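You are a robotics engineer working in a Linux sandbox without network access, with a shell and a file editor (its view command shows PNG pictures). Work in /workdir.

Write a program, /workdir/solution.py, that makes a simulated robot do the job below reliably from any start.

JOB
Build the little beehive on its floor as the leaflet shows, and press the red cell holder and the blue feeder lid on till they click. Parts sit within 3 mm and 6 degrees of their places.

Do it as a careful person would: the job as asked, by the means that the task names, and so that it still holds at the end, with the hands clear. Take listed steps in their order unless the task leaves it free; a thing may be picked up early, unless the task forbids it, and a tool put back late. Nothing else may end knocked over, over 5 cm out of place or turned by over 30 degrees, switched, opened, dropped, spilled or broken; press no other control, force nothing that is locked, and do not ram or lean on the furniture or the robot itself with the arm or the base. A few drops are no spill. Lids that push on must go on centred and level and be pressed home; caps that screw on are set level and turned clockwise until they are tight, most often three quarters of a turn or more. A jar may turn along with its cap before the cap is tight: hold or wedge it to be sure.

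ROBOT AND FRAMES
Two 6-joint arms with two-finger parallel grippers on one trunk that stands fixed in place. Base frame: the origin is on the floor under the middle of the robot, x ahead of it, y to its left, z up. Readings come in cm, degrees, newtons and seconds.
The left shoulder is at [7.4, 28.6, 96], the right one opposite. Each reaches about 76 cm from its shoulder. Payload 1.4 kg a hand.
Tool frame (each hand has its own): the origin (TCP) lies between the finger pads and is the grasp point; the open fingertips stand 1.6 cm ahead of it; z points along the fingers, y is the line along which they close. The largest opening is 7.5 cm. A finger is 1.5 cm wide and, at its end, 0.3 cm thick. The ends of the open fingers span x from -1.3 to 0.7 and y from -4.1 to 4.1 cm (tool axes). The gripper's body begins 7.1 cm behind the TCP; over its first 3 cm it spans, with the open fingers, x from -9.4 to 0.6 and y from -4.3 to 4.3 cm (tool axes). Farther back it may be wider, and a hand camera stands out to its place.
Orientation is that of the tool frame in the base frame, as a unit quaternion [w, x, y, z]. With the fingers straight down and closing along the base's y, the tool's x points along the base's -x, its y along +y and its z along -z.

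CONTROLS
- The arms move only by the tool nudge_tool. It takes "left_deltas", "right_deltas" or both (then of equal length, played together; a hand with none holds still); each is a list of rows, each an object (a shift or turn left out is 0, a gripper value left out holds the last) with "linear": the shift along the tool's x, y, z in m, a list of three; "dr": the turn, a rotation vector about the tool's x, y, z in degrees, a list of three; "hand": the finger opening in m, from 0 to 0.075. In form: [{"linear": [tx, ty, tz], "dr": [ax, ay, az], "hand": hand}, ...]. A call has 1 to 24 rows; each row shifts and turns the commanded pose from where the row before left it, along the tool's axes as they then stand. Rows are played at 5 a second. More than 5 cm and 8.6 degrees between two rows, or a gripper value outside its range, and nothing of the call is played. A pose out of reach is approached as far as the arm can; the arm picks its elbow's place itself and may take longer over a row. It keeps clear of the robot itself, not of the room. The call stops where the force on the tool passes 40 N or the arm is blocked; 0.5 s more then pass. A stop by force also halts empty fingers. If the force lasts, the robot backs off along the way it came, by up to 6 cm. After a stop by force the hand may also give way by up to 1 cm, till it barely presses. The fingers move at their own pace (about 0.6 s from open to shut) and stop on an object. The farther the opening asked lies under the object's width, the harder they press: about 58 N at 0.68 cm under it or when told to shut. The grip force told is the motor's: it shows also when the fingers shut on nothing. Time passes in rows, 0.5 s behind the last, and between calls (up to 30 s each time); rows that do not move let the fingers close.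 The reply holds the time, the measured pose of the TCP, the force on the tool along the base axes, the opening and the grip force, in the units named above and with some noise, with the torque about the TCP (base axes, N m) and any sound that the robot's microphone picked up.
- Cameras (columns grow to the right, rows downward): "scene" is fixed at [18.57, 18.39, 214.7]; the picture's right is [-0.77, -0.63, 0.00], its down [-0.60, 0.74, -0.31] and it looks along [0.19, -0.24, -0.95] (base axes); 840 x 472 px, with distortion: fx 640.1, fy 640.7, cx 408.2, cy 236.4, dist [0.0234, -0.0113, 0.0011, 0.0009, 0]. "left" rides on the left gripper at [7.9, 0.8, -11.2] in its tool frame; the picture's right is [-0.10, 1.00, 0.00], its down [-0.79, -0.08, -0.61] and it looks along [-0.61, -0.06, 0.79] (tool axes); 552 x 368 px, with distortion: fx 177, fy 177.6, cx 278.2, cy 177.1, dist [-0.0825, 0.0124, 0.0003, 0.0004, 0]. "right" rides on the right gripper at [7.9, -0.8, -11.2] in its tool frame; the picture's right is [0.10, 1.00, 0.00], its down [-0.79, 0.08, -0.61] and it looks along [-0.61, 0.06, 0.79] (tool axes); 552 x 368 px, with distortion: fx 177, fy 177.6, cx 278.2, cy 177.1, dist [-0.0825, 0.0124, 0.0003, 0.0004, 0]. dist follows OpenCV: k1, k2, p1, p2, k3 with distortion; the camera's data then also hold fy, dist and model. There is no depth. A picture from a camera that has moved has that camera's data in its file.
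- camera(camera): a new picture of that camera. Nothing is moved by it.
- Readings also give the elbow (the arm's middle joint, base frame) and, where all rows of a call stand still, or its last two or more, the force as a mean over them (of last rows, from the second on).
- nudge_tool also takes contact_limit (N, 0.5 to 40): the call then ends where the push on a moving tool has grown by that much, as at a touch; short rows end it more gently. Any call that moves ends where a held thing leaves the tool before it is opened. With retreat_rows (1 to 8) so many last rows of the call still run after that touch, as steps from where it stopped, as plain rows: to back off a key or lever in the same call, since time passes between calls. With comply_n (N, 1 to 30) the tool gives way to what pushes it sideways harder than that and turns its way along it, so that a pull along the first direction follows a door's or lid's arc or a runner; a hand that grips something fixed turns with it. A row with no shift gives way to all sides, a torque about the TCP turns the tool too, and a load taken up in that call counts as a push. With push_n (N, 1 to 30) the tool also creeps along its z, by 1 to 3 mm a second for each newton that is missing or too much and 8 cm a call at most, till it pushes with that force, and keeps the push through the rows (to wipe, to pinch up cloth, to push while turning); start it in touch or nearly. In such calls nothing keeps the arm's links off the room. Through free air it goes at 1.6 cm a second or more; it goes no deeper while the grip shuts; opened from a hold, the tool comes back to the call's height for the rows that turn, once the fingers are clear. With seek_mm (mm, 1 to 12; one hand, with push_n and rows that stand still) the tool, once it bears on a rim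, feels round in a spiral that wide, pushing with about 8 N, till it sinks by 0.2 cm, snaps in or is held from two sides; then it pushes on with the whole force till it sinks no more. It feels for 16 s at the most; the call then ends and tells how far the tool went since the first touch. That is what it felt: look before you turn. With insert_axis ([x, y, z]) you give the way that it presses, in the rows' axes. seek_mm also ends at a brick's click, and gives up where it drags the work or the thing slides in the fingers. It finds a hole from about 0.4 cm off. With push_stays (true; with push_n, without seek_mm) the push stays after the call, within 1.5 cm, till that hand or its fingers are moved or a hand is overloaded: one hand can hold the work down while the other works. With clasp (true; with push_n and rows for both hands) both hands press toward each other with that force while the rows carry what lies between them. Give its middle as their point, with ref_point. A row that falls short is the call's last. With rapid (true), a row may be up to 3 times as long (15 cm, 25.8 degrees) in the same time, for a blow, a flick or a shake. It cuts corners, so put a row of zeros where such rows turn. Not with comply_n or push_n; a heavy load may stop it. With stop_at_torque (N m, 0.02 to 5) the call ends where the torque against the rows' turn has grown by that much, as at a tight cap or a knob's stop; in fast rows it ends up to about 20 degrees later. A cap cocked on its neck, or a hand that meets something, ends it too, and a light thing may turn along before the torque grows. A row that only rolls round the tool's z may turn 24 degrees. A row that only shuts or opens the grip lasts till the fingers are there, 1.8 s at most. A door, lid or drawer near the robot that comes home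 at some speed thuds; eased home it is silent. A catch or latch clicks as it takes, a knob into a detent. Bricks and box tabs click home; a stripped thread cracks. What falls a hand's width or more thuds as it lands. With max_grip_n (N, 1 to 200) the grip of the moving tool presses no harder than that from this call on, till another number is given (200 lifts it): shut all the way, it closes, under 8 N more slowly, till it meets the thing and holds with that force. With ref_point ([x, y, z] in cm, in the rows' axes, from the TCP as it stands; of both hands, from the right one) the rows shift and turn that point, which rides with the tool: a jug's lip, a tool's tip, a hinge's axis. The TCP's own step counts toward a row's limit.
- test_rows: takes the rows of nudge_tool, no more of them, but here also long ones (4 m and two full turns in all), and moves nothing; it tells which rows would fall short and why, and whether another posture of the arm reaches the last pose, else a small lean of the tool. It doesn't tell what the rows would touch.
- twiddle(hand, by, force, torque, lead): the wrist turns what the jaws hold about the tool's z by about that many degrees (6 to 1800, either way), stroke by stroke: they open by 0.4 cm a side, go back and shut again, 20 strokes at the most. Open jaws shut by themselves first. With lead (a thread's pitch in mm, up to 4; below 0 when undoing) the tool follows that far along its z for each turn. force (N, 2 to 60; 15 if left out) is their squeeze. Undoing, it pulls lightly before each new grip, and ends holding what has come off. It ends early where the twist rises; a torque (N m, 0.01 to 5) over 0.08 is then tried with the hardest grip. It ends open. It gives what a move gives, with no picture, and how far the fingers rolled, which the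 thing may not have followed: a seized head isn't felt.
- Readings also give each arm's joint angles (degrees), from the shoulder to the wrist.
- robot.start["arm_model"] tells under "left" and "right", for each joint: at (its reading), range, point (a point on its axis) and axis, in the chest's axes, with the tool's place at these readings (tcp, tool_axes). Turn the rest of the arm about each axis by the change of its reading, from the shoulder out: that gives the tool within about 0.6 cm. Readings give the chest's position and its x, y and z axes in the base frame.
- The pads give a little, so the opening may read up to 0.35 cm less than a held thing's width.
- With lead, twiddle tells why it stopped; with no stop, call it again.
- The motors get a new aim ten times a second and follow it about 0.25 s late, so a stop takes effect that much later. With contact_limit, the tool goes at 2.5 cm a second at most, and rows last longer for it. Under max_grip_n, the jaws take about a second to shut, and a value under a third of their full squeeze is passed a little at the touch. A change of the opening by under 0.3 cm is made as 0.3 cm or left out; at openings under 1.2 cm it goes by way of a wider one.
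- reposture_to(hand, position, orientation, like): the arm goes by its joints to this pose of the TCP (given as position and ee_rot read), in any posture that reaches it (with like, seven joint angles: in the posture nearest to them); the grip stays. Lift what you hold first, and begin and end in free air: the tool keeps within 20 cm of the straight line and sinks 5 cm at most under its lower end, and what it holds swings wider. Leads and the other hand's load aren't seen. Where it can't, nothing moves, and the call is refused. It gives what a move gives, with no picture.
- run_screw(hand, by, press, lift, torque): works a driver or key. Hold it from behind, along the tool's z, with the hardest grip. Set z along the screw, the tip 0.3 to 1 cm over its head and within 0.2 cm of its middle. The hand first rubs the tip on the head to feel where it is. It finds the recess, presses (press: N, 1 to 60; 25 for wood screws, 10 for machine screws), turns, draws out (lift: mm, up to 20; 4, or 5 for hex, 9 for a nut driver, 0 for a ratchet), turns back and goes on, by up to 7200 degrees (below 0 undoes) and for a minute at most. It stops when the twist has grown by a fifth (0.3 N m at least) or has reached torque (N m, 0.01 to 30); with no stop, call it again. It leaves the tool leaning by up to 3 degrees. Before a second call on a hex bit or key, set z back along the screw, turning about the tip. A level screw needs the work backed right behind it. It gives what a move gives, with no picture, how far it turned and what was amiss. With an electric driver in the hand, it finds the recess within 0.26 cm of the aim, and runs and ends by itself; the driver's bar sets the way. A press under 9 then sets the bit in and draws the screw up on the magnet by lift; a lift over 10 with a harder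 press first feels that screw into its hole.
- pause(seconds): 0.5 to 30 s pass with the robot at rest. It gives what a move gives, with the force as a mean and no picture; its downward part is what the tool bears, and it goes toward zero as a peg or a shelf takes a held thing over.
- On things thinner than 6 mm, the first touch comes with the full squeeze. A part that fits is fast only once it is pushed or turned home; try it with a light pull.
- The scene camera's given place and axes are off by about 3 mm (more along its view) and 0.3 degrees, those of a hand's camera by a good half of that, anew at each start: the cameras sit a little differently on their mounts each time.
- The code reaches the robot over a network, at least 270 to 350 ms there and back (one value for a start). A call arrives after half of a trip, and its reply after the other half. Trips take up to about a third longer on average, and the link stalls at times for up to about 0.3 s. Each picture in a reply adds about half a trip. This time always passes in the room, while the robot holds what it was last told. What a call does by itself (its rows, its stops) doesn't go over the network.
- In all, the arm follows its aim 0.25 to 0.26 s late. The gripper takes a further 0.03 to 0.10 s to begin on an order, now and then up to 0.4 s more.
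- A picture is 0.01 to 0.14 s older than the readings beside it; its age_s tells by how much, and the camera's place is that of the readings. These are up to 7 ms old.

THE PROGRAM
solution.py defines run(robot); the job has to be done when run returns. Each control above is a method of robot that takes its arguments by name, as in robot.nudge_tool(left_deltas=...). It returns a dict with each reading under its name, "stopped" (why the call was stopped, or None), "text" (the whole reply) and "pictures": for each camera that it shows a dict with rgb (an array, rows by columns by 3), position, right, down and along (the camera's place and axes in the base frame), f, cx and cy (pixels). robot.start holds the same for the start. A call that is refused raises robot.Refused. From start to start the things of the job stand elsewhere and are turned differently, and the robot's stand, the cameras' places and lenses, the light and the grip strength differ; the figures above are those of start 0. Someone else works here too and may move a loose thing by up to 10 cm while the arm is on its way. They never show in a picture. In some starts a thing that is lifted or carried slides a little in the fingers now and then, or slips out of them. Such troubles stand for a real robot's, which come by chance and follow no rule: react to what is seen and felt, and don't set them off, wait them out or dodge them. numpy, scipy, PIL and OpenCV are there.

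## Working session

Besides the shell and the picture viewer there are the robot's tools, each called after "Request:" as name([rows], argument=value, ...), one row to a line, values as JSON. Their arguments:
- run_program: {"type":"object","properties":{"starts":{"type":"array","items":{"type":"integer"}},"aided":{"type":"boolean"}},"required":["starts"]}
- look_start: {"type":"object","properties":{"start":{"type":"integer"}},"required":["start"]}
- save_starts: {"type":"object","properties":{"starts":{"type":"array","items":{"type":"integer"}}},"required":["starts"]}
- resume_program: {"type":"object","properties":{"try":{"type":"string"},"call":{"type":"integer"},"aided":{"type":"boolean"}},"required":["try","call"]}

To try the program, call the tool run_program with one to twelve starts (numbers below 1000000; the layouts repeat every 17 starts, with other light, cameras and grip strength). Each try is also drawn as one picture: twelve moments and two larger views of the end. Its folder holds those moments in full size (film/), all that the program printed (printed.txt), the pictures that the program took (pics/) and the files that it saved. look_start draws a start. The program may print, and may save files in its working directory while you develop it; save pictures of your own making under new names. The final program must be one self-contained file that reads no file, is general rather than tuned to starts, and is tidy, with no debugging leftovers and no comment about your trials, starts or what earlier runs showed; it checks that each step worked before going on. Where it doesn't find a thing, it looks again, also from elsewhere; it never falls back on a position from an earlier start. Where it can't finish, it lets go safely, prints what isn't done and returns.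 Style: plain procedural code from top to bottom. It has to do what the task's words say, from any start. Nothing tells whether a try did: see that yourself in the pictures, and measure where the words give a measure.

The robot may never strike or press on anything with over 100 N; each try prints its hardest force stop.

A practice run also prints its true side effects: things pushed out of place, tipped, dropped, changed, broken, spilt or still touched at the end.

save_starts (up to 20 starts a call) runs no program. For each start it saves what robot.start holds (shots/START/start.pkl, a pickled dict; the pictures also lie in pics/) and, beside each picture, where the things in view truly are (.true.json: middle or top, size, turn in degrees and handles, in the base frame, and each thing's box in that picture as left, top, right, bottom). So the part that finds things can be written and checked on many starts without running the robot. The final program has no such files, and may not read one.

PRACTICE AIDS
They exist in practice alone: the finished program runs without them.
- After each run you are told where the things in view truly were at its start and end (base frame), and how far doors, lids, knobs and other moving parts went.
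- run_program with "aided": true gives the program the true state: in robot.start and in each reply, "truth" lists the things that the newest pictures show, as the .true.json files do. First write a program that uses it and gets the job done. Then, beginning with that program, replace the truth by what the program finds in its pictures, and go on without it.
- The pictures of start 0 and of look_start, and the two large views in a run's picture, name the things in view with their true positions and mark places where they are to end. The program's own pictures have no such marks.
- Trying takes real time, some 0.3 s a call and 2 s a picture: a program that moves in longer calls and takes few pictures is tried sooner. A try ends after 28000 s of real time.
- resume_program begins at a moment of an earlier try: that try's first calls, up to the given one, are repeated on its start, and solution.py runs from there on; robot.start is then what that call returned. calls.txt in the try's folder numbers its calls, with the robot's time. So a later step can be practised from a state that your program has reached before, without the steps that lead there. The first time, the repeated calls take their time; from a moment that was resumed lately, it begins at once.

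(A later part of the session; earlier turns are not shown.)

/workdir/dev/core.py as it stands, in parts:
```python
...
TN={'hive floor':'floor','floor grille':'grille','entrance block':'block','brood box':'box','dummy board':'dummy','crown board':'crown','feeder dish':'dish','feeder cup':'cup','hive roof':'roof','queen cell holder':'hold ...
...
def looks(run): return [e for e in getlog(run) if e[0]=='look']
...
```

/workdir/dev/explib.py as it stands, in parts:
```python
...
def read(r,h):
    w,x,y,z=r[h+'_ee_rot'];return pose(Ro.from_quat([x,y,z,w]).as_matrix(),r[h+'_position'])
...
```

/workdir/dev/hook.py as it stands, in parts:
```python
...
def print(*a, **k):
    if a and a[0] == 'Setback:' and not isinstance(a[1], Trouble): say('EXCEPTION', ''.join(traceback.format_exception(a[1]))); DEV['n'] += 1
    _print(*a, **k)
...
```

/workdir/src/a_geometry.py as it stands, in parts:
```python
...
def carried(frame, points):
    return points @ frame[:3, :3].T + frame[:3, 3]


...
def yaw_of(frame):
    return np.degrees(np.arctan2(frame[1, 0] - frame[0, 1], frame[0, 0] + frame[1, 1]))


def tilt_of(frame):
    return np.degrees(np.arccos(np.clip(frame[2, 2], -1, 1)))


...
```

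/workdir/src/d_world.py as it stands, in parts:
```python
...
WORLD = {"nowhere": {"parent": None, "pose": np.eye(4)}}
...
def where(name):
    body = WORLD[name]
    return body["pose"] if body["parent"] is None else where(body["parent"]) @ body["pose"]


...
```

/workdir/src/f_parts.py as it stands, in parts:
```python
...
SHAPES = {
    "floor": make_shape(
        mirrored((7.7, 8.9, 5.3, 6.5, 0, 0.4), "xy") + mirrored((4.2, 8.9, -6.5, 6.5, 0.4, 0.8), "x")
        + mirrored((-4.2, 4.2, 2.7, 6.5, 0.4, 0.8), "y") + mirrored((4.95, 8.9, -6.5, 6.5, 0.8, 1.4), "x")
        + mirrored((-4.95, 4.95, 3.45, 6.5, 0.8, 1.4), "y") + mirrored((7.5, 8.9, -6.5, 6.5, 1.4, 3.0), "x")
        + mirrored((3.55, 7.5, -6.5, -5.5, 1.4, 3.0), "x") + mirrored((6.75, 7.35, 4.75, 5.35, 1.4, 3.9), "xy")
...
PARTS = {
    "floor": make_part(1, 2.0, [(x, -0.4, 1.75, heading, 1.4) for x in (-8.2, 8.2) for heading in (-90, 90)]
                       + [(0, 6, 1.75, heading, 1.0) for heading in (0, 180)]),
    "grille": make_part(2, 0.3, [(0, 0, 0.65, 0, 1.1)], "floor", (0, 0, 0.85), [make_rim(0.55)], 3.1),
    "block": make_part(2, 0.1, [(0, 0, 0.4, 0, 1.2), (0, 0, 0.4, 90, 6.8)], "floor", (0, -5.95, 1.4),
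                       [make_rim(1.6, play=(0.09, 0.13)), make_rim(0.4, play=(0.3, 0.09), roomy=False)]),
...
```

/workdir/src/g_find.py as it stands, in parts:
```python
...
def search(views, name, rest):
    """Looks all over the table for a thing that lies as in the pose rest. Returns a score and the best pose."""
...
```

```bash
cd /workdir/dev; export OMP_NUM_THREADS=1 OPENBLAS_NUM_THREADS=1; cat > tru.py <<'E'
from core import *
run,name=sys.argv[1:3];a,b=map(int,sys.argv[3:5]);car=PARTS[name]['carrier']
def tr(T,n):
    t=[x for x in T if TN.get(x['name'])==n]
    return t and t[0]
for e in looks(run):
    if a<=e[1]<=b and e[8]==1:
        t,c=tr(e[7],name),tr(e[7],car or name);WORLD.clear();WORLD.update(e[4][0])
        mid=carried(where(name),(SHAPES[name]['low']+SHAPES[name]['high'])/2)
        print(e[1],WORLD[name]['parent'],t and (t['centre'],t['foot_top_z'],t['yaw'],t['tilt']),'fit',mid,f'{yaw_of(where(name)):.0f} {tilt_of(where(name)):.1f} |',c and (c['centre'],c['yaw'],c['tilt']))
E
python tru.py 016_start2 holder 600 800; echo; python tru.py 016_start10 holder 480 700;  awk '/=== build_in crown/,/=== build_in holder/' ../runs/016_start10/trace.txt | grep -E "bear|===|skip|TROUBLE|snap|plan" | cut -c1-120
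```

```text
601 right ([40.0, 1.8, 88.3], [87.2, 89.4], -24.0, 3) fit [39.88  2.36 88.36] 33 0.9 | ([42.3, -2.5, 87.2], 120.0, 0)
604 right ([39.9, 1.7, 87.8], [86.7, 88.8], -24.0, 2) fit [39.83  2.23 87.81] 33 0.9 | ([42.3, -2.4, 87.2], 120.0, 0)
612 crown ([39.9, 1.7, 87.7], [86.6, 88.7], -24.0, 1) fit [39.79  2.27 87.73] 33 1.2 | ([42.3, -2.4, 87.2], 120.0, 0)
616 crown ([39.9, 1.7, 87.7], [86.6, 88.7], -24.0, 1) fit [39.8   2.27 87.73] 33 1.1 | ([42.3, -2.4, 87.2], 120.0, 0)
619 crown ([39.9, 1.7, 87.7], [86.6, 88.7], -24.0, 1) fit [39.8   2.26 87.74] 33 1.2 | ([42.3, -2.4, 87.2], 120.0, 0)
634 crown ([40.0, 1.6, 87.5], [86.1, 88.9], -23.0, 13) fit [39.95  1.93 87.75] 33 1.0 | ([42.3, -2.4, 87.2], 120.0, 0)
643 crown ([40.0, 1.6, 87.5], [86.1, 88.9], -23.0, 13) fit [39.91  1.91 87.75] 33 1.0 | ([42.3, -2.4, 87.2], 120.0, 0)
646 crown ([40.0, 1.6, 87.5], [86.1, 88.9], -23.0, 13) fit [39.83  2.15 87.63] 33 1.9 | ([42.3, -2.4, 87.2], 120.0, 0)
649 crown ([40.0, 1.6, 87.5], [86.1, 88.9], -23.0, 13) fit [39.79  2.21 87.56] 33 1.9 | ([42.3, -2.4, 87.2], 120.0, 0)
655 left ([40.4, 1.2, 91.1], [89.7, 92.4], -23.0, 11) fit [40.14  2.   91.55] 33 2.4 | ([42.7, -2.8, 89.4], 119.0, 14)
661 left ([39.7, 1.6, 91.5], [90.2, 92.8], -27.0, 9) fit [39.57  2.24 91.49] 30 6.8 | ([42.3, -2.4, 87.2], 120.0, 0)
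664 left ([39.8, 1.9, 88.5], [87.4, 89.6], -28.0, 3) fit [39.65  2.47 88.6 ] 29 0.6 | ([42.3, -2.4, 87.2], 120.0, 0)
667 left ([39.9, 1.7, 88.1], [87.0, 89.2], -27.0, 3) fit [39.75  2.27 88.12] 30 1.0 | ([42.3, -2.4, 87.2], 120.0, 0)
670 left ([39.9, 1.7, 87.8], [86.6, 88.9], -27.0, 3) fit [39.78  2.24 87.75] 30 1.5 | ([42.3, -2.4, 87.2], 120.0, 0)
678 crown ([39.9, 1.7, 87.7], [86.6, 88.7], -30.0, 1) fit [39.73  2.35 87.71] 27 0.4 | ([42.3, -2.4, 87.2], 120.0, 0)
682 crown ([39.9, 1.7, 87.7], [86.6, 88.7], -30.0, 1) fit [39.73  2.33 87.71] 27 0.4 | ([42.3, -2.4, 87.2], 120.0, 0)
686 crown ([39.9, 1.7, 87.6], [86.6, 88.7], -30.0, 1) fit [39.73  2.33 87.7 ] 27 0.4 | ([42.3, -2.4, 87.2], 120.0, 0)
702 crown ([40.2, 1.7, 87.5], [86.1, 89.0], -31.0, 17) fit [40.    2.29 87.54] 27 3.1 | ([42.3, -2.4, 87.2], 120.0, 0)
711 crown ([40.2, 1.7, 87.5], [86.1, 89.0], -31.0, 17) fit [39.99  2.24 87.54] 27 3.1 | ([42.3, -2.4, 87.2], 120.0, 0)
714 crown ([40.2, 1.7, 87.5], [86.1, 89.0], -31.0, 17) fit [39.96  2.36 87.58] 27 3.0 | ([42.3, -2.4, 87.2], 120.0, 0)
716 crown ([40.2, 1.7, 87.5], [86.1, 89.0], -31.0, 17) fit [39.95  2.38 87.56] 27 3.0 | ([42.3, -2.4, 87.2], 120.0, 0)
721 left ([40.6, 1.3, 90.9], [89.5, 92.3], -31.0, 17) fit [40.24  1.93 90.82] 26 2.1 | ([42.7, -2.8, 89.2], 119.0, 13)
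727 left ([40.0, 1.5, 92.6], [91.2, 94.0], -28.0, 14) fit [39.88  2.08 92.79] 30 4.3 | ([42.3, -2.4, 87.2], 120.0, 0)
731 left ([39.8, 2.1, 88.2], [87.2, 89.2], -28.0, 1) fit [39.56  2.75 88.3 ] 30 0.5 | ([42.3, -2.4, 87.2], 120.0, 0)
734 left ([39.9, 1.8, 88.0], [86.9, 89.0], -27.0, 2) fit [39.74  2.47 88.06] 30 1.9 | ([42.3, -2.3, 87.2], 120.0, 0)
737 left ([39.9, 1.8, 87.8], [86.8, 88.8], -27.0, 1) fit [39.73  2.46 87.88] 30 1.6 | ([42.3, -2.4, 87.2], 120.0, 0)
745 crown ([39.9, 1.8, 87.7], [86.6, 88.7], -27.0, 2) fit [39.73  2.43 87.76] 30 1.2 | ([42.4, -2.4, 87.2], 120.0, 0)
749 crown ([39.9, 1.8, 87.7], [86.6, 88.7], -27.0, 2) fit [39.73  2.45 87.76] 30 1.3 | ([42.4, -2.4, 87.2], 120.0, 0)
752 crown ([39.9, 1.8, 87.7], [86.6, 88.7], -27.0, 2) fit [39.74  2.45 87.75] 30 1.5 | ([42.4, -2.4, 87.2], 120.0, 0)
765 crown ([40.1, 1.7, 87.6], [86.2, 89.0], -29.0, 17) fit [39.78  2.43 87.71] 30 0.3 | ([42.2, -2.4, 87.2], 120.0, 0)
774 crown ([40.1, 1.7, 87.6], [86.2, 89.0], -29.0, 17) fit [39.77  2.38 87.71] 31 0.3 | ([42.2, -2.4, 87.2], 120.0, 0)
778 crown ([40.1, 1.7, 87.6], [86.2, 89.0], -29.0, 17) fit [39.79  2.38 87.71] 31 0.3 | ([42.2, -2.4, 87.2], 120.0, 0)
782 crown ([40.1, 1.7, 87.6], [86.2, 89.0], -29.0, 17) fit [39.78  2.36 87.71] 31 0.3 | ([42.2, -2.4, 87.2], 120.0, 0)
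788 crown ([40.1, 1.7, 87.6], [86.2, 89.0], -29.0, 17) fit [39.79  2.36 87.71] 31 0.3 | ([42.2, -2.4, 87.2], 120.0, 0)
795 crown ([40.1, 1.7, 87.6], [86.2, 89.0], -29.0, 17) fit [39.81  2.39 87.71] 31 0.4 | ([42.2, -2.4, 87.2], 120.0, 0)
799 crown ([40.1, 1.7, 87.6], [86.2, 89.0], -29.0, 17) fit [39.81  2.4  87.71] 31 0.4 | ([42.2, -2.4, 87.2], 120.0, 0)

485 None ([44.8, -30.4, 75.0], [74.0, 76.0], 93.0, 0) fit [ 44.88 -29.94  74.97] -16 0.0 | ([36.5, 17.1, 75.2], -94.0, 0)
488 None ([44.8, -30.4, 75.0], [74.0, 76.0], 93.0, 0) fit [ 44.9  -29.96  74.97] -16 0.0 | ([36.5, 17.1, 75.2], -94.0, 0)
491 None ([44.8, -30.4, 75.0], [74.0, 76.0], 93.0, 0) fit [ 44.89 -29.94  74.97] -16 0.0 | ([36.5, 17.1, 75.2], -94.0, 0)
494 None ([44.8, -30.4, 75.0], [74.0, 76.0], 93.0, 0) fit [ 44.88 -29.94  74.97] -16 0.0 | ([36.5, 17.1, 75.2], -94.0, 0)
498 None ([44.8, -30.4, 75.0], [74.0, 76.0], 93.0, 0) fit [ 44.91 -30.02  74.97] -16 0.0 | ([36.5, 17.1, 75.2], -94.0, 0)
504 None ([44.8, -30.4, 75.0], [74.0, 76.0], 93.0, 0) fit [ 44.93 -29.99  74.97] -16 0.0 | ([36.5, 17.1, 75.2], -94.0, 0)
507 None ([44.8, -30.4, 75.0], [74.0, 76.0], 93.0, 0) fit [ 44.95 -30.02  74.97] -16 0.0 | ([36.5, 17.1, 75.2], -94.0, 0)
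514 None ([44.8, -30.4, 75.0], [74.0, 76.0], 93.0, 0) fit [ 44.92 -29.96  74.97] -16 0.0 | ([36.5, 17.1, 75.2], -94.0, 0)
518 None ([44.8, -30.4, 75.0], [74.0, 76.0], 93.0, 0) fit [ 44.92 -29.96  74.97] -16 0.0 | ([36.5, 17.1, 75.2], -94.0, 0)
520 None ([44.8, -30.4, 75.0], [74.0, 76.0], 93.0, 0) fit [ 44.92 -29.96  74.97] -16 0.0 | ([36.5, 17.1, 75.2], -94.0, 0)
525 None ([44.8, -30.4, 75.0], [74.0, 76.0], 93.0, 0) fit [ 44.92 -29.96  74.97] -16 0.0 | ([36.9, 16.9, 79.0], -94.0, 1)
533 None ([44.8, -30.4, 75.0], [74.0, 76.0], 93.0, 0) fit [ 44.9  -29.92  74.97] -16 0.0 | ([35.5, -4.6, 91.0], -89.0, 0)
536 None ([44.8, -30.4, 75.0], [74.0, 76.0], 93.0, 0) fit [ 44.9  -29.94  74.97] -16 0.0 | ([35.7, -4.9, 88.7], -89.0, 1)
542 None ([44.8, -30.4, 75.0], [74.0, 76.0], 93.0, 0) fit [ 44.91 -29.96  74.97] -16 0.0 | ([35.8, -4.9, 88.3], -89.0, 1)
545 None ([44.8, -30.4, 75.0], [74.0, 76.0], 93.0, 0) fit [ 44.9  -29.96  74.97] -16 0.0 | ([35.7, -4.7, 87.6], -89.0, 0)
552 None ([44.8, -30.4, 75.0], [74.0, 76.0], 93.0, 0) fit [ 44.88 -29.94  74.97] -16 0.0 | ([35.7, -4.9, 87.2], -89.0, 0)
555 None ([44.8, -30.4, 75.0], [74.0, 76.0], 93.0, 0) fit [ 44.82 -29.84  74.97] -16 0.0 | ([35.7, -4.9, 87.2], -89.0, 0)
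557 None ([44.8, -30.4, 75.0], [74.0, 76.0], 93.0, 0) fit [ 44.83 -29.85  74.97] -16 0.0 | ([35.7, -4.9, 87.2], -89.0, 0)
562 right ([44.7, -30.3, 78.4], [77.4, 79.4], 94.0, 1) fit [ 44.82 -29.76  78.29] -17 0.7 | ([35.7, -4.9, 87.2], -89.0, 0)
571 right ([35.6, -9.6, 91.6], [90.6, 92.7], 52.0, 2) fit [35.62 -8.91 91.67] -59 1.2 | ([35.7, -4.9, 87.2], -89.0, 0)
574 right ([35.9, -9.9, 88.6], [87.5, 89.6], 51.0, 1) fit [35.92 -9.19 88.65] -59 0.8 | ([35.7, -4.9, 87.2], -89.0, 0)
578 right ([36.0, -9.6, 88.3], [87.3, 89.3], 49.0, 1) fit [36.02 -8.99 88.29] -62 0.7 | ([35.7, -4.9, 87.2], -89.0, 0)
581 right ([35.9, -9.6, 88.4], [87.4, 89.4], 49.0, 0) fit [35.99 -8.99 88.35] -61 0.7 | ([35.7, -4.9, 87.2], -89.0, 0)
584 right ([35.8, -9.7, 87.8], [86.7, 88.8], 50.0, 1) fit [35.89 -9.03 87.72] -61 1.7 | ([35.8, -4.9, 87.2], -89.0, 0)
592 crown ([35.8, -9.6, 87.7], [86.6, 88.7], 50.0, 0) fit [35.87 -8.95 87.69] -61 0.7 | ([35.8, -4.8, 87.2], -89.0, 0)
596 crown ([35.8, -9.6, 87.7], [86.6, 88.7], 50.0, 0) fit [35.87 -8.93 87.69] -61 0.7 | ([35.8, -4.8, 87.2], -89.0, 0)
599 crown ([35.8, -9.6, 87.7], [86.6, 88.7], 50.0, 0) fit [35.88 -8.92 87.67] -61 0.6 | ([35.8, -4.8, 87.2], -89.0, 0)
614 crown ([35.9, -9.4, 87.4], [86.0, 88.8], 49.0, 13) fit [35.97 -8.76 87.43] -61 4.5 | ([35.8, -4.8, 87.2], -89.0, 0)
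623 crown ([35.9, -9.4, 87.4], [86.0, 88.8], 49.0, 13) fit [35.83 -8.82 87.43] -61 4.5 | ([35.8, -4.8, 87.2], -89.0, 0)
626 crown ([35.9, -9.4, 87.4], [86.0, 88.8], 49.0, 13) fit [35.9  -8.74 87.41] -61 6.3 | ([35.8, -4.8, 87.2], -89.0, 0)
628 crown ([35.9, -9.4, 87.4], [86.0, 88.8], 49.0, 13) fit [35.93 -8.75 87.4 ] -61 6.4 | ([35.8, -4.8, 87.2], -89.0, 0)
633 right ([36.2, -9.0, 91.2], [89.9, 92.5], 49.0, 12) fit [36.29 -8.17 91.15] -61 9.5 | ([36.0, -4.4, 89.5], -88.0, 15)
639 right ([35.8, -10.1, 92.1], [91.0, 93.2], 80.0, 3) fit [35.67 -9.54 92.14] -30 2.4 | ([35.8, -4.8, 87.2], -89.0, 0)
643 right ([35.9, -9.7, 88.5], [87.4, 89.6], 81.0, 2) fit [35.86 -9.21 88.57] -29 0.8 | ([35.8, -4.8, 87.2], -89.0, 0)
647 right ([36.1, -9.6, 88.3], [87.2, 89.3], 84.0, 2) fit [36.03 -9.06 88.32] -26 0.3 | ([35.8, -4.8, 87.2], -89.0, 0)
650 right ([36.0, -9.5, 88.3], [87.3, 89.4], 84.0, 2) fit [35.95 -8.98 88.36] -26 0.4 | ([35.8, -4.8, 87.2], -89.0, 0)
653 right ([35.9, -9.6, 87.7], [86.6, 88.8], 84.0, 3) fit [35.84 -8.96 87.73] -26 1.7 | ([35.8, -4.8, 87.2], -89.0, 0)
661 crown ([35.9, -9.6, 87.6], [86.6, 88.6], 86.0, 0) fit [35.82 -9.05 87.68] -24 0.2 | ([35.8, -4.8, 87.2], -89.0, 0)
665 crown ([35.9, -9.6, 87.6], [86.6, 88.6], 86.0, 0) fit [35.83 -9.06 87.68] -24 0.3 | ([35.8, -4.8, 87.2], -89.0, 0)
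668 crown ([35.9, -9.6, 87.6], [86.6, 88.6], 86.0, 0) fit [35.83 -9.06 87.67] -24 0.4 | ([35.8, -4.8, 87.2], -89.0, 0)
681 crown ([35.9, -9.6, 87.1], [86.1, 88.1], 86.0, 0) fit [35.84 -9.1  87.15] -24 0.8 | ([35.8, -4.8, 87.2], -89.0, 0)
684 crown ([35.9, -9.6, 87.1], [86.1, 88.1], 86.0, 0) fit [35.86 -9.12 87.24] -24 0.1 | ([35.8, -4.8, 87.2], -89.0, 0)
689 crown ([35.9, -9.6, 87.1], [86.1, 88.1], 86.0, 0) fit [35.86 -9.12 87.24] -24 0.1 | ([35.8, -4.8, 87.2], -89.0, 0)
694 crown ([35.9, -9.6, 87.1], [86.1, 88.1], 86.0, 0) fit [35.86 -9.12 87.24] -24 0.1 | ([35.8, -4.8, 87.2], -89.0, 0)
[552 1132s] === build_in crown None
[552 1132s] plan holder ('right', '0.6 pitch 8 open 5.199999999999999 0')
[552 1132s] plan holder ('right', '0.6 pitch 8 open 5.199999999999999 0')
[562 1154s] === pick holder None
[584 1198s] === pass_rim holder None
[586 1205s] skipping the held press
[587 1206s] bear 0 [0.2, 0.1, -1.8] [35.68 -8.71 89.38]
[602 1232s] bear 9 [0.3, -1.3, 7.5] [36.08 -8.62 90.25]
[603 1234s] bear 15 [-1.0, 0.7, 10.9] [36.15 -8.67 90.13]
[604 1236s] bear 20 [1.2, -0.1, 18.5] [36.17 -8.63 90.04]
[605 1237s] bear 25 [0.0, -0.7, 21.8] [36.15 -8.58 89.94]
[606 1238s] bear 29 [-0.6, -0.9, 25.3] [36.02 -8.73 89.51]
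[607 1240s] bear 32 [0.4, 0.3, 27.4] [36.04 -8.79 89.36]
[608 1242s] bear 35 [-1.9, -1.2, 30.7] [36.05 -8.81 89.31]
[608 1242s] === press_home right None
[609 1245s] bear 0 [-1.0, -0.6, 2.8] [36.3  -8.52 90.13]
[614 1252s] === press_on_top right None
[614 1252s] TROUBLE the holder doesn't sit right
[615 1255s] bear 0 [-0.1, 0.0, -0.8] [37.82  8.27 95.19]
[616 1257s] bear 0 [-0.3, -0.7, -0.6] [36.46 -8.46 95.05]
[623 1267s] plan holder ('right', '1.0 pitch 15 open 5.199999999999999 0')
[623 1267s] plan holder ('right', '1.0 pitch 15 open 5.199999999999999 0')
[633 1290s] === pick holder None
[653 1326s] === pass_rim holder None
[655 1332s] skipping the held press
[656 1334s] bear 0 [0.9, -0.3, -0.3] [35.93 -9.37 89.51]
[671 1360s] bear 9 [0.7, 0.8, 7.2] [35.79 -9.1  90.47]
[672 1362s] bear 15 [-1.0, -0.2, 10.3] [35.72 -9.13 90.38]
[673 1364s] bear 20 [-1.1, -0.6, 15.7] [35.49 -9.37 90.08]
[674 1365s] bear 25 [-0.3, -0.6, 21.0] [35.44 -9.38 89.99]
[675 1367s] TEXT heard: snap
[675 1367s] bear 29 [1.5, 0.4, 23.8] [35.53 -9.35 89.55]
[675 1367s] === press_home right None
[676 1370s] bear 0 [0.6, 0.2, 2.6] [35.79 -9.14 89.99]
[681 1377s] === press_on_top right None
[681 1377s] === build_in holder None
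```

```bash
cd /workdir; for s in 4 7; do echo "## $s"; awk '/=== build_in crown/,/=== build_in holder/' runs/016_start$s/trace.txt | grep -E "bear|===|skip|TROUBLE|snap|plan|MISS" | cut -c1-250 | sed 's/| floor n[^|]*//; s/| crown n[^|]*//; s/look.*| holder/holder/'; done
```

```text
## 4
[510 1044s] === build_in crown None
[510 1044s] plan holder ('right', '0.7 pitch 15 open 5.199999999999999 0')
[510 1044s] plan holder ('right', '0.7 pitch 15 open 5.199999999999999 0')
[521 1069s] === pick holder None
[530 1090s] holder n118 s0.62 c0.87 e0.63 d0.02,1.9 MISS [ 0.4   0.07  4.59 -0.5  -2.52 -0.  ] 
[533 1096s] holder n117 s0.72 c0.81 e0.72 d0.05,0.9 MISS [-0.27  0.06  1.45  0.02  0.91  0.  ] 
[537 1104s] holder n108 s0.69 c0.85 e0.70 d0.12,0.8 MISS [ 0.12  0.05  1.11  0.44  0.53 -0.  ] 
[540 1108s] holder n118 s0.72 c0.86 e0.72 d0.06,0.4 MISS [ 0.01  0.07  1.17  0.81  1.27 -0.  ] 
[543 1112s] holder n98 s0.74 c0.72 e0.74 d0.02,0.4 MISS [-0.11  0.08  0.31  0.31  1.19  0.  ] 
[543 1112s] === pass_rim holder None
[546 1120s] bear 9 [1.2, 1.2, 7.6] [41.2  -5.4  89.12]
[547 1122s] bear 15 [1.4, 1.4, 14.8] [41.19 -5.47 88.82]
[548 1124s] TEXT heard: snap
[548 1124s] bear 20 [0.3, 0.9, 17.7] [41.13 -5.47 88.37]
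[548 1124s] === press_home right None
[549 1127s] bear 0 [2.4, 1.6, 2.2] [41.25 -5.4  88.69]
[554 1134s] holder n141 s0.96 c0.83 e0.94 d0.28,2.0 MISS [ 0.09 -0.03 -0.05 -1.05 -1.56 -0.  ]
[554 1134s] === build_in holder None
## 7
[688 1362s] === build_in crown None
[688 1362s] plan holder ('left', '1.8 pitch 22 open 5.199999999999999 0')
[688 1362s] plan holder ('left', '1.8 pitch 22 open 5.199999999999999 0')
[698 1384s] === pick holder None
[707 1403s] holder n110 s0.79 c0.93 e0.78 d0.10,1.3 MISS [ 0.63  0.47  5.02  1.02 -0.74  0.  ] 
[711 1410s] holder n104 s0.89 c0.82 e0.87 d0.04,0.2 MISS [-0.01  0.13  1.01  0.21 -0.01 -0.  ] 
[717 1423s] holder n107 s0.88 c0.74 e0.86 d0.01,0.2 MISS [ 0.01 -0.14  1.23 -1.   -0.56 -0.  ] 
[720 1427s] holder n93 s0.95 c0.60 e0.92 d0.04,0.2 MISS [-0.01 -0.07  0.65 -0.19 -0.53 -0.  ] 
[720 1427s] === pass_rim holder None
[723 1435s] bear 9 [0.1, -1.0, 7.4] [39.79 -5.16 89.45]
[724 1437s] bear 15 [1.5, -1.0, 14.5] [39.67 -5.19 89.14]
[725 1438s] TEXT heard: snap
[725 1438s] bear 20 [-0.7, 0.7, 17.1] [39.49 -5.1  88.63]
[725 1438s] === press_home left None
[726 1442s] bear 0 [0.9, -1.2, 2.3] [39.75 -5.26 89.1 ]
[731 1448s] holder n141 s0.96 c0.78 e0.94 d0.11,0.8 MISS [-0.   -0.02 -0.03  0.59  0.66  0.  ]
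[731 1448s] === build_in holder None
```

```bash
cd /workdir; awk '/=== build_in holder/,/SKIP/' runs/016_start7/trace.txt | cut -c1-260 | sed 's/| floor n[^|]*//; s/| box n[^|]*//; s/ dq .*//' | awk 'NR>38' | head -90; cd dev; python tru.py 016_start7 cup 775 860 | cut -c1-200
```

```text
[764 1518s] === pick dish None
[766 1525s] travel right [ 11.  35.  74.  74. -16.  85.] err [-0.2  -0.53  0.02  0.3   0.58 -0.5 ]
[768 1531s] travel left [-28.   2. 116.   6.  41.  27.] err [ 0.07 -0.6   0.33  0.66 -0.72 -0.2 ]
[770 1531s] look 1.4s all 0.90 l:0.50,0.8 r:0.25,0.8 | dish n544 s0.92 c0.38 e0.92 d0.04,0.3 MISS [-0.03 -0.56  4.49 -0.96 -0.38  0.  ] | crown n519 s0.94 c0.52 e0.92 d0.02,0.0
[771 1536s]    creep r  ask [ 0.46  0.43 -3.21] got [ 0.37  0.3  -3.37]
[773 1536s] look 1.0s all 0.91 l:0.03,0.0 r:0.07,0.3 | dish n551 s0.91 c0.37 e0.90 d0.02,0.3 MISS [-0.04 -0.17  1.07 -0.48  0.38  0.  ] | crown n446 s0.94 c0.54 e0.92 d0.01,0.0
[774 1541s]    creep r RU ask [0.2  0.12 0.03] got [0.22 0.1  0.04]
[774 1541s] poised dish miss 0.272 h 0.52
[776 1541s] look 1.0s all 0.92 l:0.01,0.0 r:0.07,0.2 | dish n544 s0.91 c0.38 e0.91 d0.02,0.2 MISS [ 0.05  0.09  1.11  0.48 -0.22  0.  ] | crown n450 s0.94 c0.50 e0.93 d0.00,0.0
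[777 1545s]    creep r  ask [-0.15 -0.03 -1.01] got [-0.14 -0.08 -0.97]
[779 1545s] look 1.1s all 0.91 l:0.01,0.0 r:0.05,0.1 | dish n535 s0.90 c0.39 e0.89 d0.02,0.2 MISS [-0.11 -0.05  0.12 -0.56  0.83 -0.  ] | crown n443 s0.94 c0.57 e0.92 d0.01,0.0
[779 1545s] === pass_rim dish None
[780 1549s]    creep r  ask [ 0.11  0.   -0.71] got [-0.02 -0.01 -0.05]
[781 1551s] grip right 8.08 7.48 0.1
[782 1553s]    creep r  ask [-0.   -0.    0.98] got [-0.13 -0.02  0.84]
[783 1556s]    creep r  ask [0.41 0.08 3.61] got [0.23 0.03 3.43]
[785 1556s] look 1.1s all 0.92 l:0.03,0.1 r:0.07,0.3 | crown n518 s0.96 c0.56 e0.92 d0.01,0.0 | dish n567 s0.90 c0.39 e0.90 d0.04,1.4 MISS [-0.09 -0.06  0.03 -0.73 -0.79  0.  ]
[785 1556s] === build_in dish None
[785 1556s] plan cup ('right', '1.9 pitch 30 open 4.9 0')
[785 1556s] plan cup ('right', '1.9 pitch 30 open 4.9 0')
[788 1568s] travel right [-29.  18. 128.  19. -27. -57.] err [ 0.3  -0.29 -0.24 -0.    0.72  0.66]
[789 1568s] look 0.4s all 0.87 r:0.36,1.3 | cup n101 s0.99 c0.99 e0.96 d0.15,0.0
[790 1572s]    creep r  ask [-0.01 -0.17 -2.55] got [-0.49  0.07 -3.  ]
[791 1574s]    creep r  ask [ 0.49 -0.27  0.4 ] got [ 0.58 -0.27  0.59]
[792 1574s] look 0.3s all 0.85 r:0.07,0.2 | cup n99 s0.97 c0.98 e0.94 d0.01,0.0
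[793 1577s]    creep r  ask [ 0.06 -0.03 -2.31] got [-0.08  0.12 -2.38]
[794 1578s] grip right 0 2.35 60.0
[795 1581s]    creep r  ask [ 0.2  -0.11  3.44] got [ 0.61 -0.26  3.67]
[796 1581s] look 0.3s all 0.85 r:0.13,0.2 | cup n59 s0.92 c0.78 e0.88 d0.06,1.3
[796 1581s] === pick cup None
[799 1590s] travel right [ 26.  15. 100.  38.  10.  20.] err [-0.58 -0.04  0.13  0.37 -0.79 -0.81]
[801 1595s] travel left [-28.   3. 123.   3.  51.  76.] err [ 0.18 -0.96  0.08  0.86 -0.78 -0.61]
[803 1595s] look 1.6s all 0.92 l:0.07,0.1 r:0.27,0.8 | cup n86 s0.95 c0.68 e0.92 d0.05,2.8 MISS [-0.12  0.68  4.04 -0.86 -2.33  0.  ] | dish n587 s0.90 c0.21 e0.90 d0.02,0.0
[804 1600s]    creep r  ask [ 0.22  0.75 -1.94] got [ 0.24  0.48 -2.02]
[806 1600s] look 1.1s all 0.90 l:0.07,0.2 r:0.04,0.1 | cup n86 s0.84 c0.62 e0.82 d0.03,0.7 MISS [-0.11  0.24  2.05  0.76 -0.89 -0.  ] | dish n474 s0.88 c0.20 e0.88 d0.02,0.0
[807 1604s]    creep r RU ask [ 0.11  0.28 -0.11] got [-0.04  0.13 -0.29]
[808 1607s]    creep r RU ask [0.15 0.14 0.18] got [0.12 0.05 0.06]
[809 1610s]    creep r RU ask [-0.01  0.16  0.06] got [0.   0.19 0.1 ]
[809 1610s] poised cup miss 0.469 h 0.49
[811 1610s] look 1.1s all 0.89 l:0.02,0.1 r:0.03,0.1 | cup n92 s0.86 c0.57 e0.84 d0.02,0.4 MISS [-0.05 -0.1   1.93  0.53 -0.56  0.  ] | dish n466 s0.85 c0.20 e0.85 d0.01,0.0
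[812 1614s]    creep r  ask [-0.1  -0.05 -0.96] got [-0.05 -0.14 -0.83]
[814 1614s] look 1.0s all 0.90 l:0.03,0.0 r:0.10,0.1 | cup n72 s0.94 c0.52 e0.91 d0.05,0.6 MISS [ 0.07 -0.01  1.12  1.81 -1.76 -0.  ] | dish n418 s0.86 c0.14 e0.85 d0.01,0.0
[814 1614s] === pass_rim cup None
[815 1618s]    creep r  ask [ 0.01 -0.06 -0.73] got [ 0.05 -0.02 -0.6 ]
[816 1620s]    creep r  ask [-0.04  0.01 -0.68] got [ 0.02 -0.03 -0.48]
[817 1622s]    creep r  ask [-0.07  0.06 -0.66] got [ 0.05  0.08 -0.06]
[818 1624s] grip right 3.75 3.59 0.1
[819 1626s]    creep r  ask [0.   0.   0.97] got [-0.16 -0.03  1.05]
[820 1629s]    creep r  ask [0.37 0.2  3.38] got [0.47 0.06 3.47]
[822 1629s] look 1.1s all 0.72 l:0.03,0.1 r:0.03,0.2 | dish n534 s0.25 c0.02 e0.29 d0.04,0.0 | cup n113 s0.41 c0.00 e0.30 d0.26,1.4 MISS [ 0.02  0.12  0.06 -1.64  0.61  0.  ]
[822 1629s] look BOLD2.5 1.3s all 0.72 l:0.07,0.2 r:0.06,0.2 | dish n597 s0.32 c0.02 e0.34 d0.24,0.1 | cup n75 s0.43 c0.00 e0.38 d0.67,4.7 MISS [ 0.   -0.17 -0.6   0.64 -4.27  0.  ]
[822 1629s] look BOLD5 1.3s all 0.73 l:0.09,0.2 r:0.07,0.2 | dish n574 s0.31 c0.01 e0.36 d0.46,0.1 | cup n90 s0.63 c0.00 e0.35 d0.46,21.4 MISS [ -0.13  -0.16  -0.4  -11.99 -17.49   0.  ]
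[822 1629s] TROUBLE the dish isn't where it was expected
[823 1635s] bear 0 [0.2, 0.6, -0.4] [39.26  1.4  98.5 ]
[824 1636s] bear 0 [0.2, 0.6, -0.2] [ 43.83 -13.31  94.04]
[827 1643s] travel left [ 15. -32. 110.  78.   0.   0.] err [ 0.3  -0.71  0.58 -0.1   0.3   0.5 ]
[829 1648s] travel right [-15. -32. 110.  78.   0.   0.] err [ 0.08 -0.53  0.19 -0.57  0.42  0.29]
[832 1648s] look 1.9s all 0.81 l:0.24,0.8 r:0.21,0.5
[832 1648s] plan cup ('right', '3.6 pitch 22 open 3.5000000000000004 0')
[832 1648s] plan cup ('right', '3.6 pitch 22 open 3.5000000000000004 0')
[834 1658s] TEXT heard: thud, thud, thud, thud
[834 1658s] travel right [25. 30. 77. 65. 15. 56.] err [-0.17 -0.87  0.59  0.69 -0.7  -0.87]
[835 1658s] look 0.7s all 0.69 r:0.33,0.3 | dish n392 s0.24 c0.02 e0.24 d0.09,0.0 | cup n64 s0.16 c0.00 e0.26 d0.15,0.5 MISS [-0.13 -0.17 -0.52  0.64 -4.78  0.  ]
[835 1658s] look BOLD2.5 0.7s all 0.71 r:0.34,0.3 | dish n347 s0.25 c0.00 e0.28 d0.33,0.0 | cup n68 s0.34 c0.00 e0.34 d0.45,0.8 MISS [-0.32 -0.38 -0.37  1.18 -4.83 -0.  ]
[835 1658s] look BOLD5 0.7s all 0.72 r:0.35,0.3 | dish n415 s0.28 c0.01 e0.30 d0.35,0.1 | cup n2 s0.50 c0.00 e0.60 d1.31,6.6 MISS [  0.85  -0.18  -1.59  -0.9  -10.64   0.  ]
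[835 1658s] TROUBLE the dish isn't where it was expected
[836 1662s] bear 0 [1.7, -1.2, 0.0] [ 21.52  33.83 105.63]
[837 1663s] bear 0 [-0.4, 0.7, -0.5] [ 43.8  -13.64  93.81]
[837 1663s] travel left [ 15. -32. 110.  78.   0.   0.] err [ 0.44 -0.69  0.45 -0.07  0.36  0.51]
[839 1668s] travel right [-15. -32. 110.  78.   0.   0.] err [ 0.01 -0.26 -0.14 -0.5   0.19  0.2 ]
[842 1668s] look 1.7s all 0.83 l:0.03,0.1 r:0.23,0.4
[842 1668s] plan cup None
[842 1668s] plan cup None
[842 1668s] plan cup None
[842 1668s] plan cup None
[842 1668s] plan cup None
[842 1668s] plan cup None
[842 1668s] plan cup None
[842 1668s] plan cup None
[842 1668s] plan cup None
[842 1668s] plan cup None
[842 1668s] plan cup None
[842 1668s] plan cup None
[842 1668s] plan cup None
[842 1668s] plan cup None
[842 1668s] plan cup None
[842 1668s] plan cup None
[842 1668s] plan cup None
[842 1668s] plan cup None
[842 1668s] plan cup None
776 None ([37.2, -42.1, 74.9], [74.0, 75.9], -79.0, 0) fit [ 37.47 -42.51  74.93] -179 0.0 | ([44.3, -13.0, 88.8], -135.0, 1)
779 None ([37.2, -42.1, 74.9], [74.0, 75.9], -79.0, 0) fit [ 37.48 -42.5   74.93] -179 0.0 | ([44.1, -13.0, 87.8], -135.0, 2)
785 None ([37.2, -42.1, 74.9], [74.0, 75.9], -79.0, 0) fit [ 37.46 -42.5   74.93] -179 0.0 | ([44.1, -13.0, 87.7], -133.0, 0)
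789 None ([37.2, -42.1, 74.9], [74.0, 75.9], -79.0, 0) fit [ 37.49 -42.35  74.93] -179 0.0 | ([44.1, -13.0, 87.7], -133.0, 0)
792 None ([37.2, -42.1, 74.9], [74.0, 75.9], -79.0, 0) fit [ 37.49 -42.36  74.93] -179 0.0 | ([44.1, -13.0, 87.7], -133.0, 0)
796 right ([37.5, -42.1, 78.7], [77.8, 79.7], -79.0, 1) fit [ 37.82 -42.44  78.72] -179 1.8 | ([44.1, -13.0, 87.7], -133.0, 0)
803 right ([43.9, -13.7, 92.1], [91.1, 93.0], -106.0, 1) fit [ 44.21 -14.04  92.12] 153 2.6 | ([44.1, -13.0, 87.7], -133.0, 0)
806 right ([44.1, -13.2, 90.1], [89.1, 91.1], -107.0, 2) fit [ 44.39 -13.61  90.13] 153 1.1 | ([44.1, -13.0, 87.7], -133.0, 0)
811 right ([44.2, -12.9, 90.0], [89.0, 91.0], -109.0, 2) fit [ 44.49 -13.27  90.01] 151 0.7 | ([44.1, -13.0, 87.7], -133.0, 0)
814 right ([44.1, -12.9, 89.2], [88.1, 90.2], -109.0, 2) fit [ 44.37 -13.29  89.21] 151 2.5 | ([44.1, -13.0, 87.7], -133.0, 0)
822 dish ([44.3, -13.0, 92.6], [91.6, 93.6], -113.0, 0) fit [ 44.3  -13.44  88.14] 147 1.8 | ([44.2, -13.0, 92.2], -134.0, 0)
832 dish ([22.4, -34.6, 104.4], [103.2, 105.5], -126.0, 7) fit [ 44.51 -13.4   87.48] 147 4.4 | ([22.3, -34.5, 104.0], -147.0, 7)
835 dish [] fit [ 44.65 -13.46  87.56] 146 4.9 | ([27.5, -4.3, 1.5], 11.0, 0)
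842 dish [] fit [ 44.05 -13.34  86.48] 147 10.7 | ([27.5, -4.3, 1.5], 11.0, 0)
847 dish [] fit [ 44.07 -13.33  86.48] 147 10.7 | ([27.5, -4.3, 1.5], 11.0, 0)
850 dish [] fit [ 44.07 -13.33  86.48] 147 10.7 | ([27.5, -4.3, 1.5], 11.0, 0)
853 dish [] fit [ 44.07 -13.33  86.48] 147 10.7 | ([27.5, -4.3, 1.5], 11.0, 0)
857 dish [] fit [ 44.07 -13.33  86.48] 147 10.7 | ([27.5, -4.3, 1.5], 11.0, 0)
```

```bash
cd /workdir; python - <<'E'
import glob,re
for f in sorted(glob.glob('runs/01[46]_*/trace.txt')):
    L=open(f).read().split('\n')
    for i,l in enumerate(L):
        m=re.search(r'grip (\w+) ([\d.]+) ([-\d.]+) ([-\d.]+)',l)
        if m and float(m[2])>0:
            d=float(m[3])-min(float(m[2]),7.5)
            nxt=next((x for x in L[i:] if '===' in x or 'TROUBLE' in x),'')
            if abs(d)>0.07 or 'cup' in nxt and 'build' in nxt: print(f[5:17],l[:60],f'{d:.2f}',nxt[-32:])
E
echo; awk '/=== build_in grille/,0' runs/016_start16/trace.txt | cut -c1-260 | sed 's/| floor n[^|]*//; s/ dq .*//' | head -90
```

```text
014_start15/ [699 1443s] grip right 3.5 3.47 0.0 -0.03 703 1448s] === build_in cup None
014_start3/t [867 1732s] grip left 3.5 3.5 0.1 0.00 871 1737s] === build_in cup None
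014_start8/t [832 1640s] grip right 3.5 3.48 0.1 -0.02 836 1645s] === build_in cup None
016_start10/ [752 1528s] grip right 3.0 2.99 0.0 -0.01 756 1533s] === build_in cup None
016_start2/t [838 1670s] grip right 3.0 2.98 0.0 -0.02 842 1675s] === build_in cup None
016_start4/t [633 1301s] grip right 3.75 3.77 0.2 0.02 637 1306s] === build_in cup None
016_start7/t [818 1624s] grip right 3.75 3.59 0.1 -0.16 dish isn't where it was expected

[175 397s] === build_in grille None
[175 397s] plan block ('right', '6.1 pitch 7 open 2.1999999999999997 0')
[175 397s] plan block ('right', '6.1 pitch 7 open 2.1999999999999997 0')
[178 408s] travel right [-17.  53.  70.  55.  -7. 102.] err [-0.03 -0.39  0.48  0.48 -0.28 -1.01]
[179 408s] look 0.5s all 0.85 r:0.36,0.6 | block n80 s0.99 c0.89 e0.95 d0.02,0.2
[180 412s]    creep r  ask [ 0.41 -0.48 -2.25] got [ 0.25 -0.37 -2.34]
[181 412s] look 0.3s all 0.85 r:0.24,0.4 | block n84 s0.99 c0.87 e0.95 d0.01,0.0
[182 415s]    creep r  ask [ 0.06 -0.02 -2.23] got [ 0.35 -0.09 -1.93]
[183 417s]    creep r  ask [-0.32  0.09 -0.23] got [-0.37  0.09 -0.28]
[184 419s] grip right 0 1.11 57.1
[185 422s]    creep r  ask [ 0.14 -0.04  3.48] got [-0.02 -0.08  3.2 ]
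[186 422s] look 0.3s all 0.84 r:0.26,0.4 | block n42 s1.00 c0.63 e0.93 d0.05,0.7
[186 422s] === pick block None
[189 431s] travel left [ 15. -32. 110.  78.   0.   0.] err [-0.82 -0.64 -0.2  -0.48 -0.08 -0.41]
[193 447s] travel right [ 36.  61.  54.  70.   7. -57.] err [-0.28 -1.32  0.33 -0.12 -0.57  0.72]
[195 452s] travel left [ -5.  14. 119.  13.  49. -36.] err [ 0.02 -0.15 -0.52  0.65 -0.72  0.12]
[197 452s] look 1.2s all 0.79 l:0.24,0.7 r:0.25,0.5 | block n61 s0.89 c0.54 e0.85 d0.11,0.4 MISS [-0.    0.44  4.56  0.34  0.58 -1.25] 
[198 457s]    creep r  ask [-0.39  0.03 -2.27] got [-0.25 -0.02 -2.33]
[200 457s] look 0.7s all 0.78 l:0.02,0.1 r:0.11,0.1 | block n52 s0.96 c0.59 e0.91 d0.04,0.1 MISS [ 0.05  0.01  2.17  0.49  0.63 -0.19] 
[201 462s]    creep r RU ask [ 0.16  0.17 -0.05] got [ 0.15  0.14 -0.01]
[201 462s] poised block miss 0.484 h 0.55
[203 462s] look 0.7s all 0.77 l:0.02,0.0 r:0.06,0.2 | block n55 s0.95 c0.56 e0.90 d0.01,0.2 MISS [-0.12  0.23  2.18  0.69  1.08  0.22] 
[204 466s]    creep r  ask [-0.33 -0.24 -1.08] got [-0.1  -0.16 -0.43]
[206 466s] look 0.7s all 0.78 l:0.03,0.1 r:0.08,0.1 | block n54 s0.93 c0.61 e0.88 d0.02,0.1 MISS [-0.03  0.09  1.75  0.21  0.69  0.19] 
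[207 470s]    creep r  ask [-0.07 -0.05  0.54] got [0.25 0.13 0.98]
[208 472s]    creep r  ask [-0.29 -0.21 -0.44] got [-0.04  0.   -0.02]
[209 474s]    creep r  ask [-0.27 -0.19 -0.42] got [-0.32 -0.14 -0.37]
[211 474s] look 0.7s all 0.79 l:0.02,0.1 r:0.07,0.1 | block n55 s0.95 c0.57 e0.90 d0.02,0.2 MISS [ 0.04 -0.02  2.36  0.05  0.86  0.12] 
[212 479s]    creep r RU ask [ 0.17  0.14 -0.32] got [ 0.15  0.15 -0.29]
[212 479s] poised block miss 0.198 h 0.47
[214 479s] look 0.7s all 0.77 l:0.01,0.0 r:0.02,0.0 | block n54 s0.91 c0.55 e0.87 d0.00,0.1 MISS [-0.11  0.16  2.06  0.36  1.18 -0.02] 
[215 483s]    creep r  ask [-0.3  -0.22 -0.96] got [-0.14 -0.04 -0.46]
[217 483s] look 0.8s all 0.78 l:0.01,0.0 r:0.07,0.1 | block n52 s0.96 c0.59 e0.91 d0.01,0.3 MISS [ 0.01 -0.01  1.62 -0.08  0.44  0.03] 
[218 487s]    creep r  ask [0.   0.   0.68] got [ 0.04 -0.02  0.58]
[220 487s] look 0.7s all 0.78 l:0.02,0.0 r:0.08,0.1 | block n51 s0.90 c0.60 e0.86 d0.01,0.0 MISS [-0.04  0.04  2.15  0.13  0.61  0.05] 
[221 491s]    creep r RU ask [ 0.12  0.01 -0.1 ] got [ 0.12 -0.09 -0.25]
[222 494s]    creep r RU ask [0.01 0.1  0.15] got [0.07 0.32 0.12]
[223 497s]    creep r RU ask [-0.05 -0.19  0.07] got [-0.01 -0.17  0.22]
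[223 497s] poised block miss 0.182 h 0.64
[225 497s] look 0.7s all 0.78 l:0.01,0.0 r:0.04,0.1 | block n55 s0.89 c0.55 e0.86 d0.01,0.1 MISS [-0.05  0.24  2.24  0.3   0.15 -0.24] 
[226 501s]    creep r  ask [-0.35 -0.26 -1.15] got [-0.2  -0.14 -0.62]
[228 501s] look 0.7s all 0.78 l:0.02,0.0 r:0.01,0.1 | block n52 s0.94 c0.57 e0.89 d0.04,0.1 MISS [ 0.1   0.02  1.67 -0.34 -0.35 -0.2 ] 
[229 505s]    creep r  ask [0.03 0.02 0.63] got [0.05 0.01 0.78]
[231 505s] look 0.8s all 0.78 l:0.02,0.0 r:0.06,0.2 | block n51 s0.92 c0.55 e0.88 d0.02,0.1 MISS [ 0.09  0.01  2.46 -0.21 -0.18 -0.21] 
[232 509s]    creep r RU ask [ 0.2   0.26 -0.4 ] got [ 0.27  0.31 -0.27]
[232 509s] poised block miss 0.433 h 0.59
[234 509s] look 0.7s all 0.77 l:0.02,0.1 r:0.05,0.1 | block n55 s0.91 c0.59 e0.87 d0.04,0.2 MISS [-0.24  0.36  2.15  0.22  0.39 -0.15] 
[235 514s]    creep r RU ask [-0.1  -0.02  0.  ] got [-0.05 -0.01  0.01]
[235 514s] poised block miss 0.492 h 0.56
[237 514s] look 0.8s all 0.78 l:0.02,0.0 r:0.01,0.0 | block n54 s0.93 c0.60 e0.88 d0.01,0.1 MISS [-0.24  0.29  2.18  0.07  0.4  -0.11] 
[238 518s]    creep r  ask [-0.33 -0.24 -1.08] got [-0.19 -0.13 -0.56]
[240 518s] look 0.8s all 0.77 l:0.02,0.1 r:0.02,0.1 | block n51 s0.96 c0.58 e0.91 d0.02,0.1 MISS [-0.11  0.09  1.66 -0.51 -0.13 -0.03] 
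[241 522s]    creep r  ask [-0.09 -0.07  0.65] got [ 0.03 -0.05  0.75]
[243 522s] look 0.8s all 0.77 l:0.01,0.0 r:0.06,0.0 | block n52 s0.96 c0.56 e0.91 d0.01,0.2 MISS [-0.1   0.09  2.39 -0.4  -0.18 -0.05] 
[244 527s]    creep r RU ask [-0.01  0.01 -0.31] got [0.24 0.27 0.03]
[245 529s]    creep r RU ask [-0.26 -0.24 -0.34] got [-0.3  -0.22 -0.35]
[245 529s] poised block miss 0.573 h 0.48
[247 529s] look 0.8s all 0.78 l:0.02,0.1 r:0.05,0.1 | block n52 s0.94 c0.56 e0.89 d0.02,0.2 MISS [-0.12  0.02  2.05 -0.63 -0.08 -0.15] 
[248 533s]    creep r  ask [-0.3  -0.22 -0.96] got [-0.14 -0.14 -0.43]
[250 533s] look 0.8s all 0.77 l:0.01,0.0 r:0.07,0.1 | block n52 s0.90 c0.56 e0.86 d0.02,0.2 MISS [-0.   -0.1   1.66 -1.11 -0.57 -0.11] 
[250 533s] TROUBLE the block won't go in
[251 536s] bear 0 [-0.6, 0.4, 0.1] [41.87 12.59 93.57]
[252 538s] bear 0 [-0.4, -1.1, -0.8] [45.94 -7.18 78.98]
[253 540s]    creep r  ask [0.01 0.   1.  ] got [-0.07 -0.05  0.86]
[254 543s]    creep r  ask [0.15 0.11 2.62] got [0.32 0.2  2.75]
[256 547s] travel left [ 15. -32. 110.  78.   0.   0.] err [-1.1  -0.87  0.23 -0.21 -0.1  -1.2 ]
[259 557s] travel right [-15. -32. 110.  78.   0.   0.] err [-0.59  0.03 -0.51  0.65 -0.11 -1.  ]
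[262 557s] look 1.8s all 0.83 l:0.16,1.2 r:0.32,0.6 | block n76 s0.97 c0.63 e0.93 d0.10,0.7
[265 570s] travel right [ 21.  45.  85.  50.  -7. 108.] err [-0.16 -0.23  0.25  0.72  0.54 -0.44]
[267 575s] travel left [-26.  10. 150. -44.  23. -31.] err [ 0.07  0.15 -0.61  0.82 -0.85  0.48]
[269 575s] look 1.4s all 0.75 l:0.43,1.1 r:0.45,0.3 | block n78 s0.92 c0.79 e0.89 d0.04,0.3 MISS [-0.71  0.26  3.35  0.4   1.01  0.31] 
[270 580s]    creep r  ask [ 0.25  0.69 -1.07] got [ 0.11  0.64 -1.25]
[272 580s] look 0.9s all 0.76 l:0.02,0.1 r:0.07,0.1 | block n77 s0.92 c0.79 e0.89 d0.00,0.0 MISS [-0.11  0.12  2.09  0.58  0.22  0.04] 
[273 585s]    creep r RU ask [0.32 0.18 0.04] got [0.28 0.1  0.03]
[274 588s]    creep r RU ask [ 0.01  0.07 -0.07] got [-0.05  0.02 -0.16]
[274 588s] poised block miss 0.481 h 0.37
[276 588s] look 0.8s all 0.74 l:0.01,0.0 r:0.07,0.1 | block n78 s0.95 c0.78 e0.91 d0.01,0.2 MISS [ 0.08 -0.09  1.99  0.15 -0.44  0.05] 
[277 592s]    creep r  ask [-0.32 -0.12 -0.88] got [-0.12 -0.05 -0.35]
[279 592s] look 0.9s all 0.77 l:0.03,0.1 r:0.02,0.0 | block n77 s0.95 c0.77 e0.91 d0.04,0.3 MISS [0.03 0.04 1.66 0.58 0.03 0.11] 
[280 596s]    creep r  ask [0.03 0.01 0.64] got [0.02 0.07 0.7 ]
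[282 596s] look 0.9s all 0.76 l:0.01,0.1 r:0.06,0.1 | block n78 s0.90 c0.77 e0.87 d0.02,0.2 MISS [0.05 0.02 2.37 0.29 0.07 0.16] 
[283 600s]    creep r RU ask [ 0.2   0.03 -0.31] got [ 0.2   0.03 -0.47]
[283 600s] poised block miss 0.676 h 0.31
[285 600s] look 0.9s all 0.75 l:0.04,0.1 r:0.04,0.0 | block n79 s0.90 c0.79 e0.87 d0.04,0.0 MISS [ 0.09 -0.19  1.84 -0.    0.05  0.19] 
[286 605s]    creep r RU ask [ 0.   -0.01  0.23] got [0.13 0.   0.26]
[287 608s]    creep r RU ask [-0.1  -0.03 -0.  ] got [-0.19 -0.08  0.04]
[288 611s]    creep r RU ask [ 0.07  0.06 -0.08] got [0.35 0.16 0.05]
[289 613s]    creep r RU ask [-0.28 -0.11 -0.14] got [-0.47 -0.21 -0.53]
[289 613s] poised block miss 0.728 h 0.08
[291 613s] look 0.9s all 0.74 l:0.02,0.0 r:0.09,0.1 | block n76 s0.91 c0.79 e0.88 d0.01,0.1 MISS [0.03 0.07 1.68 0.68 0.28 0.11] 
```

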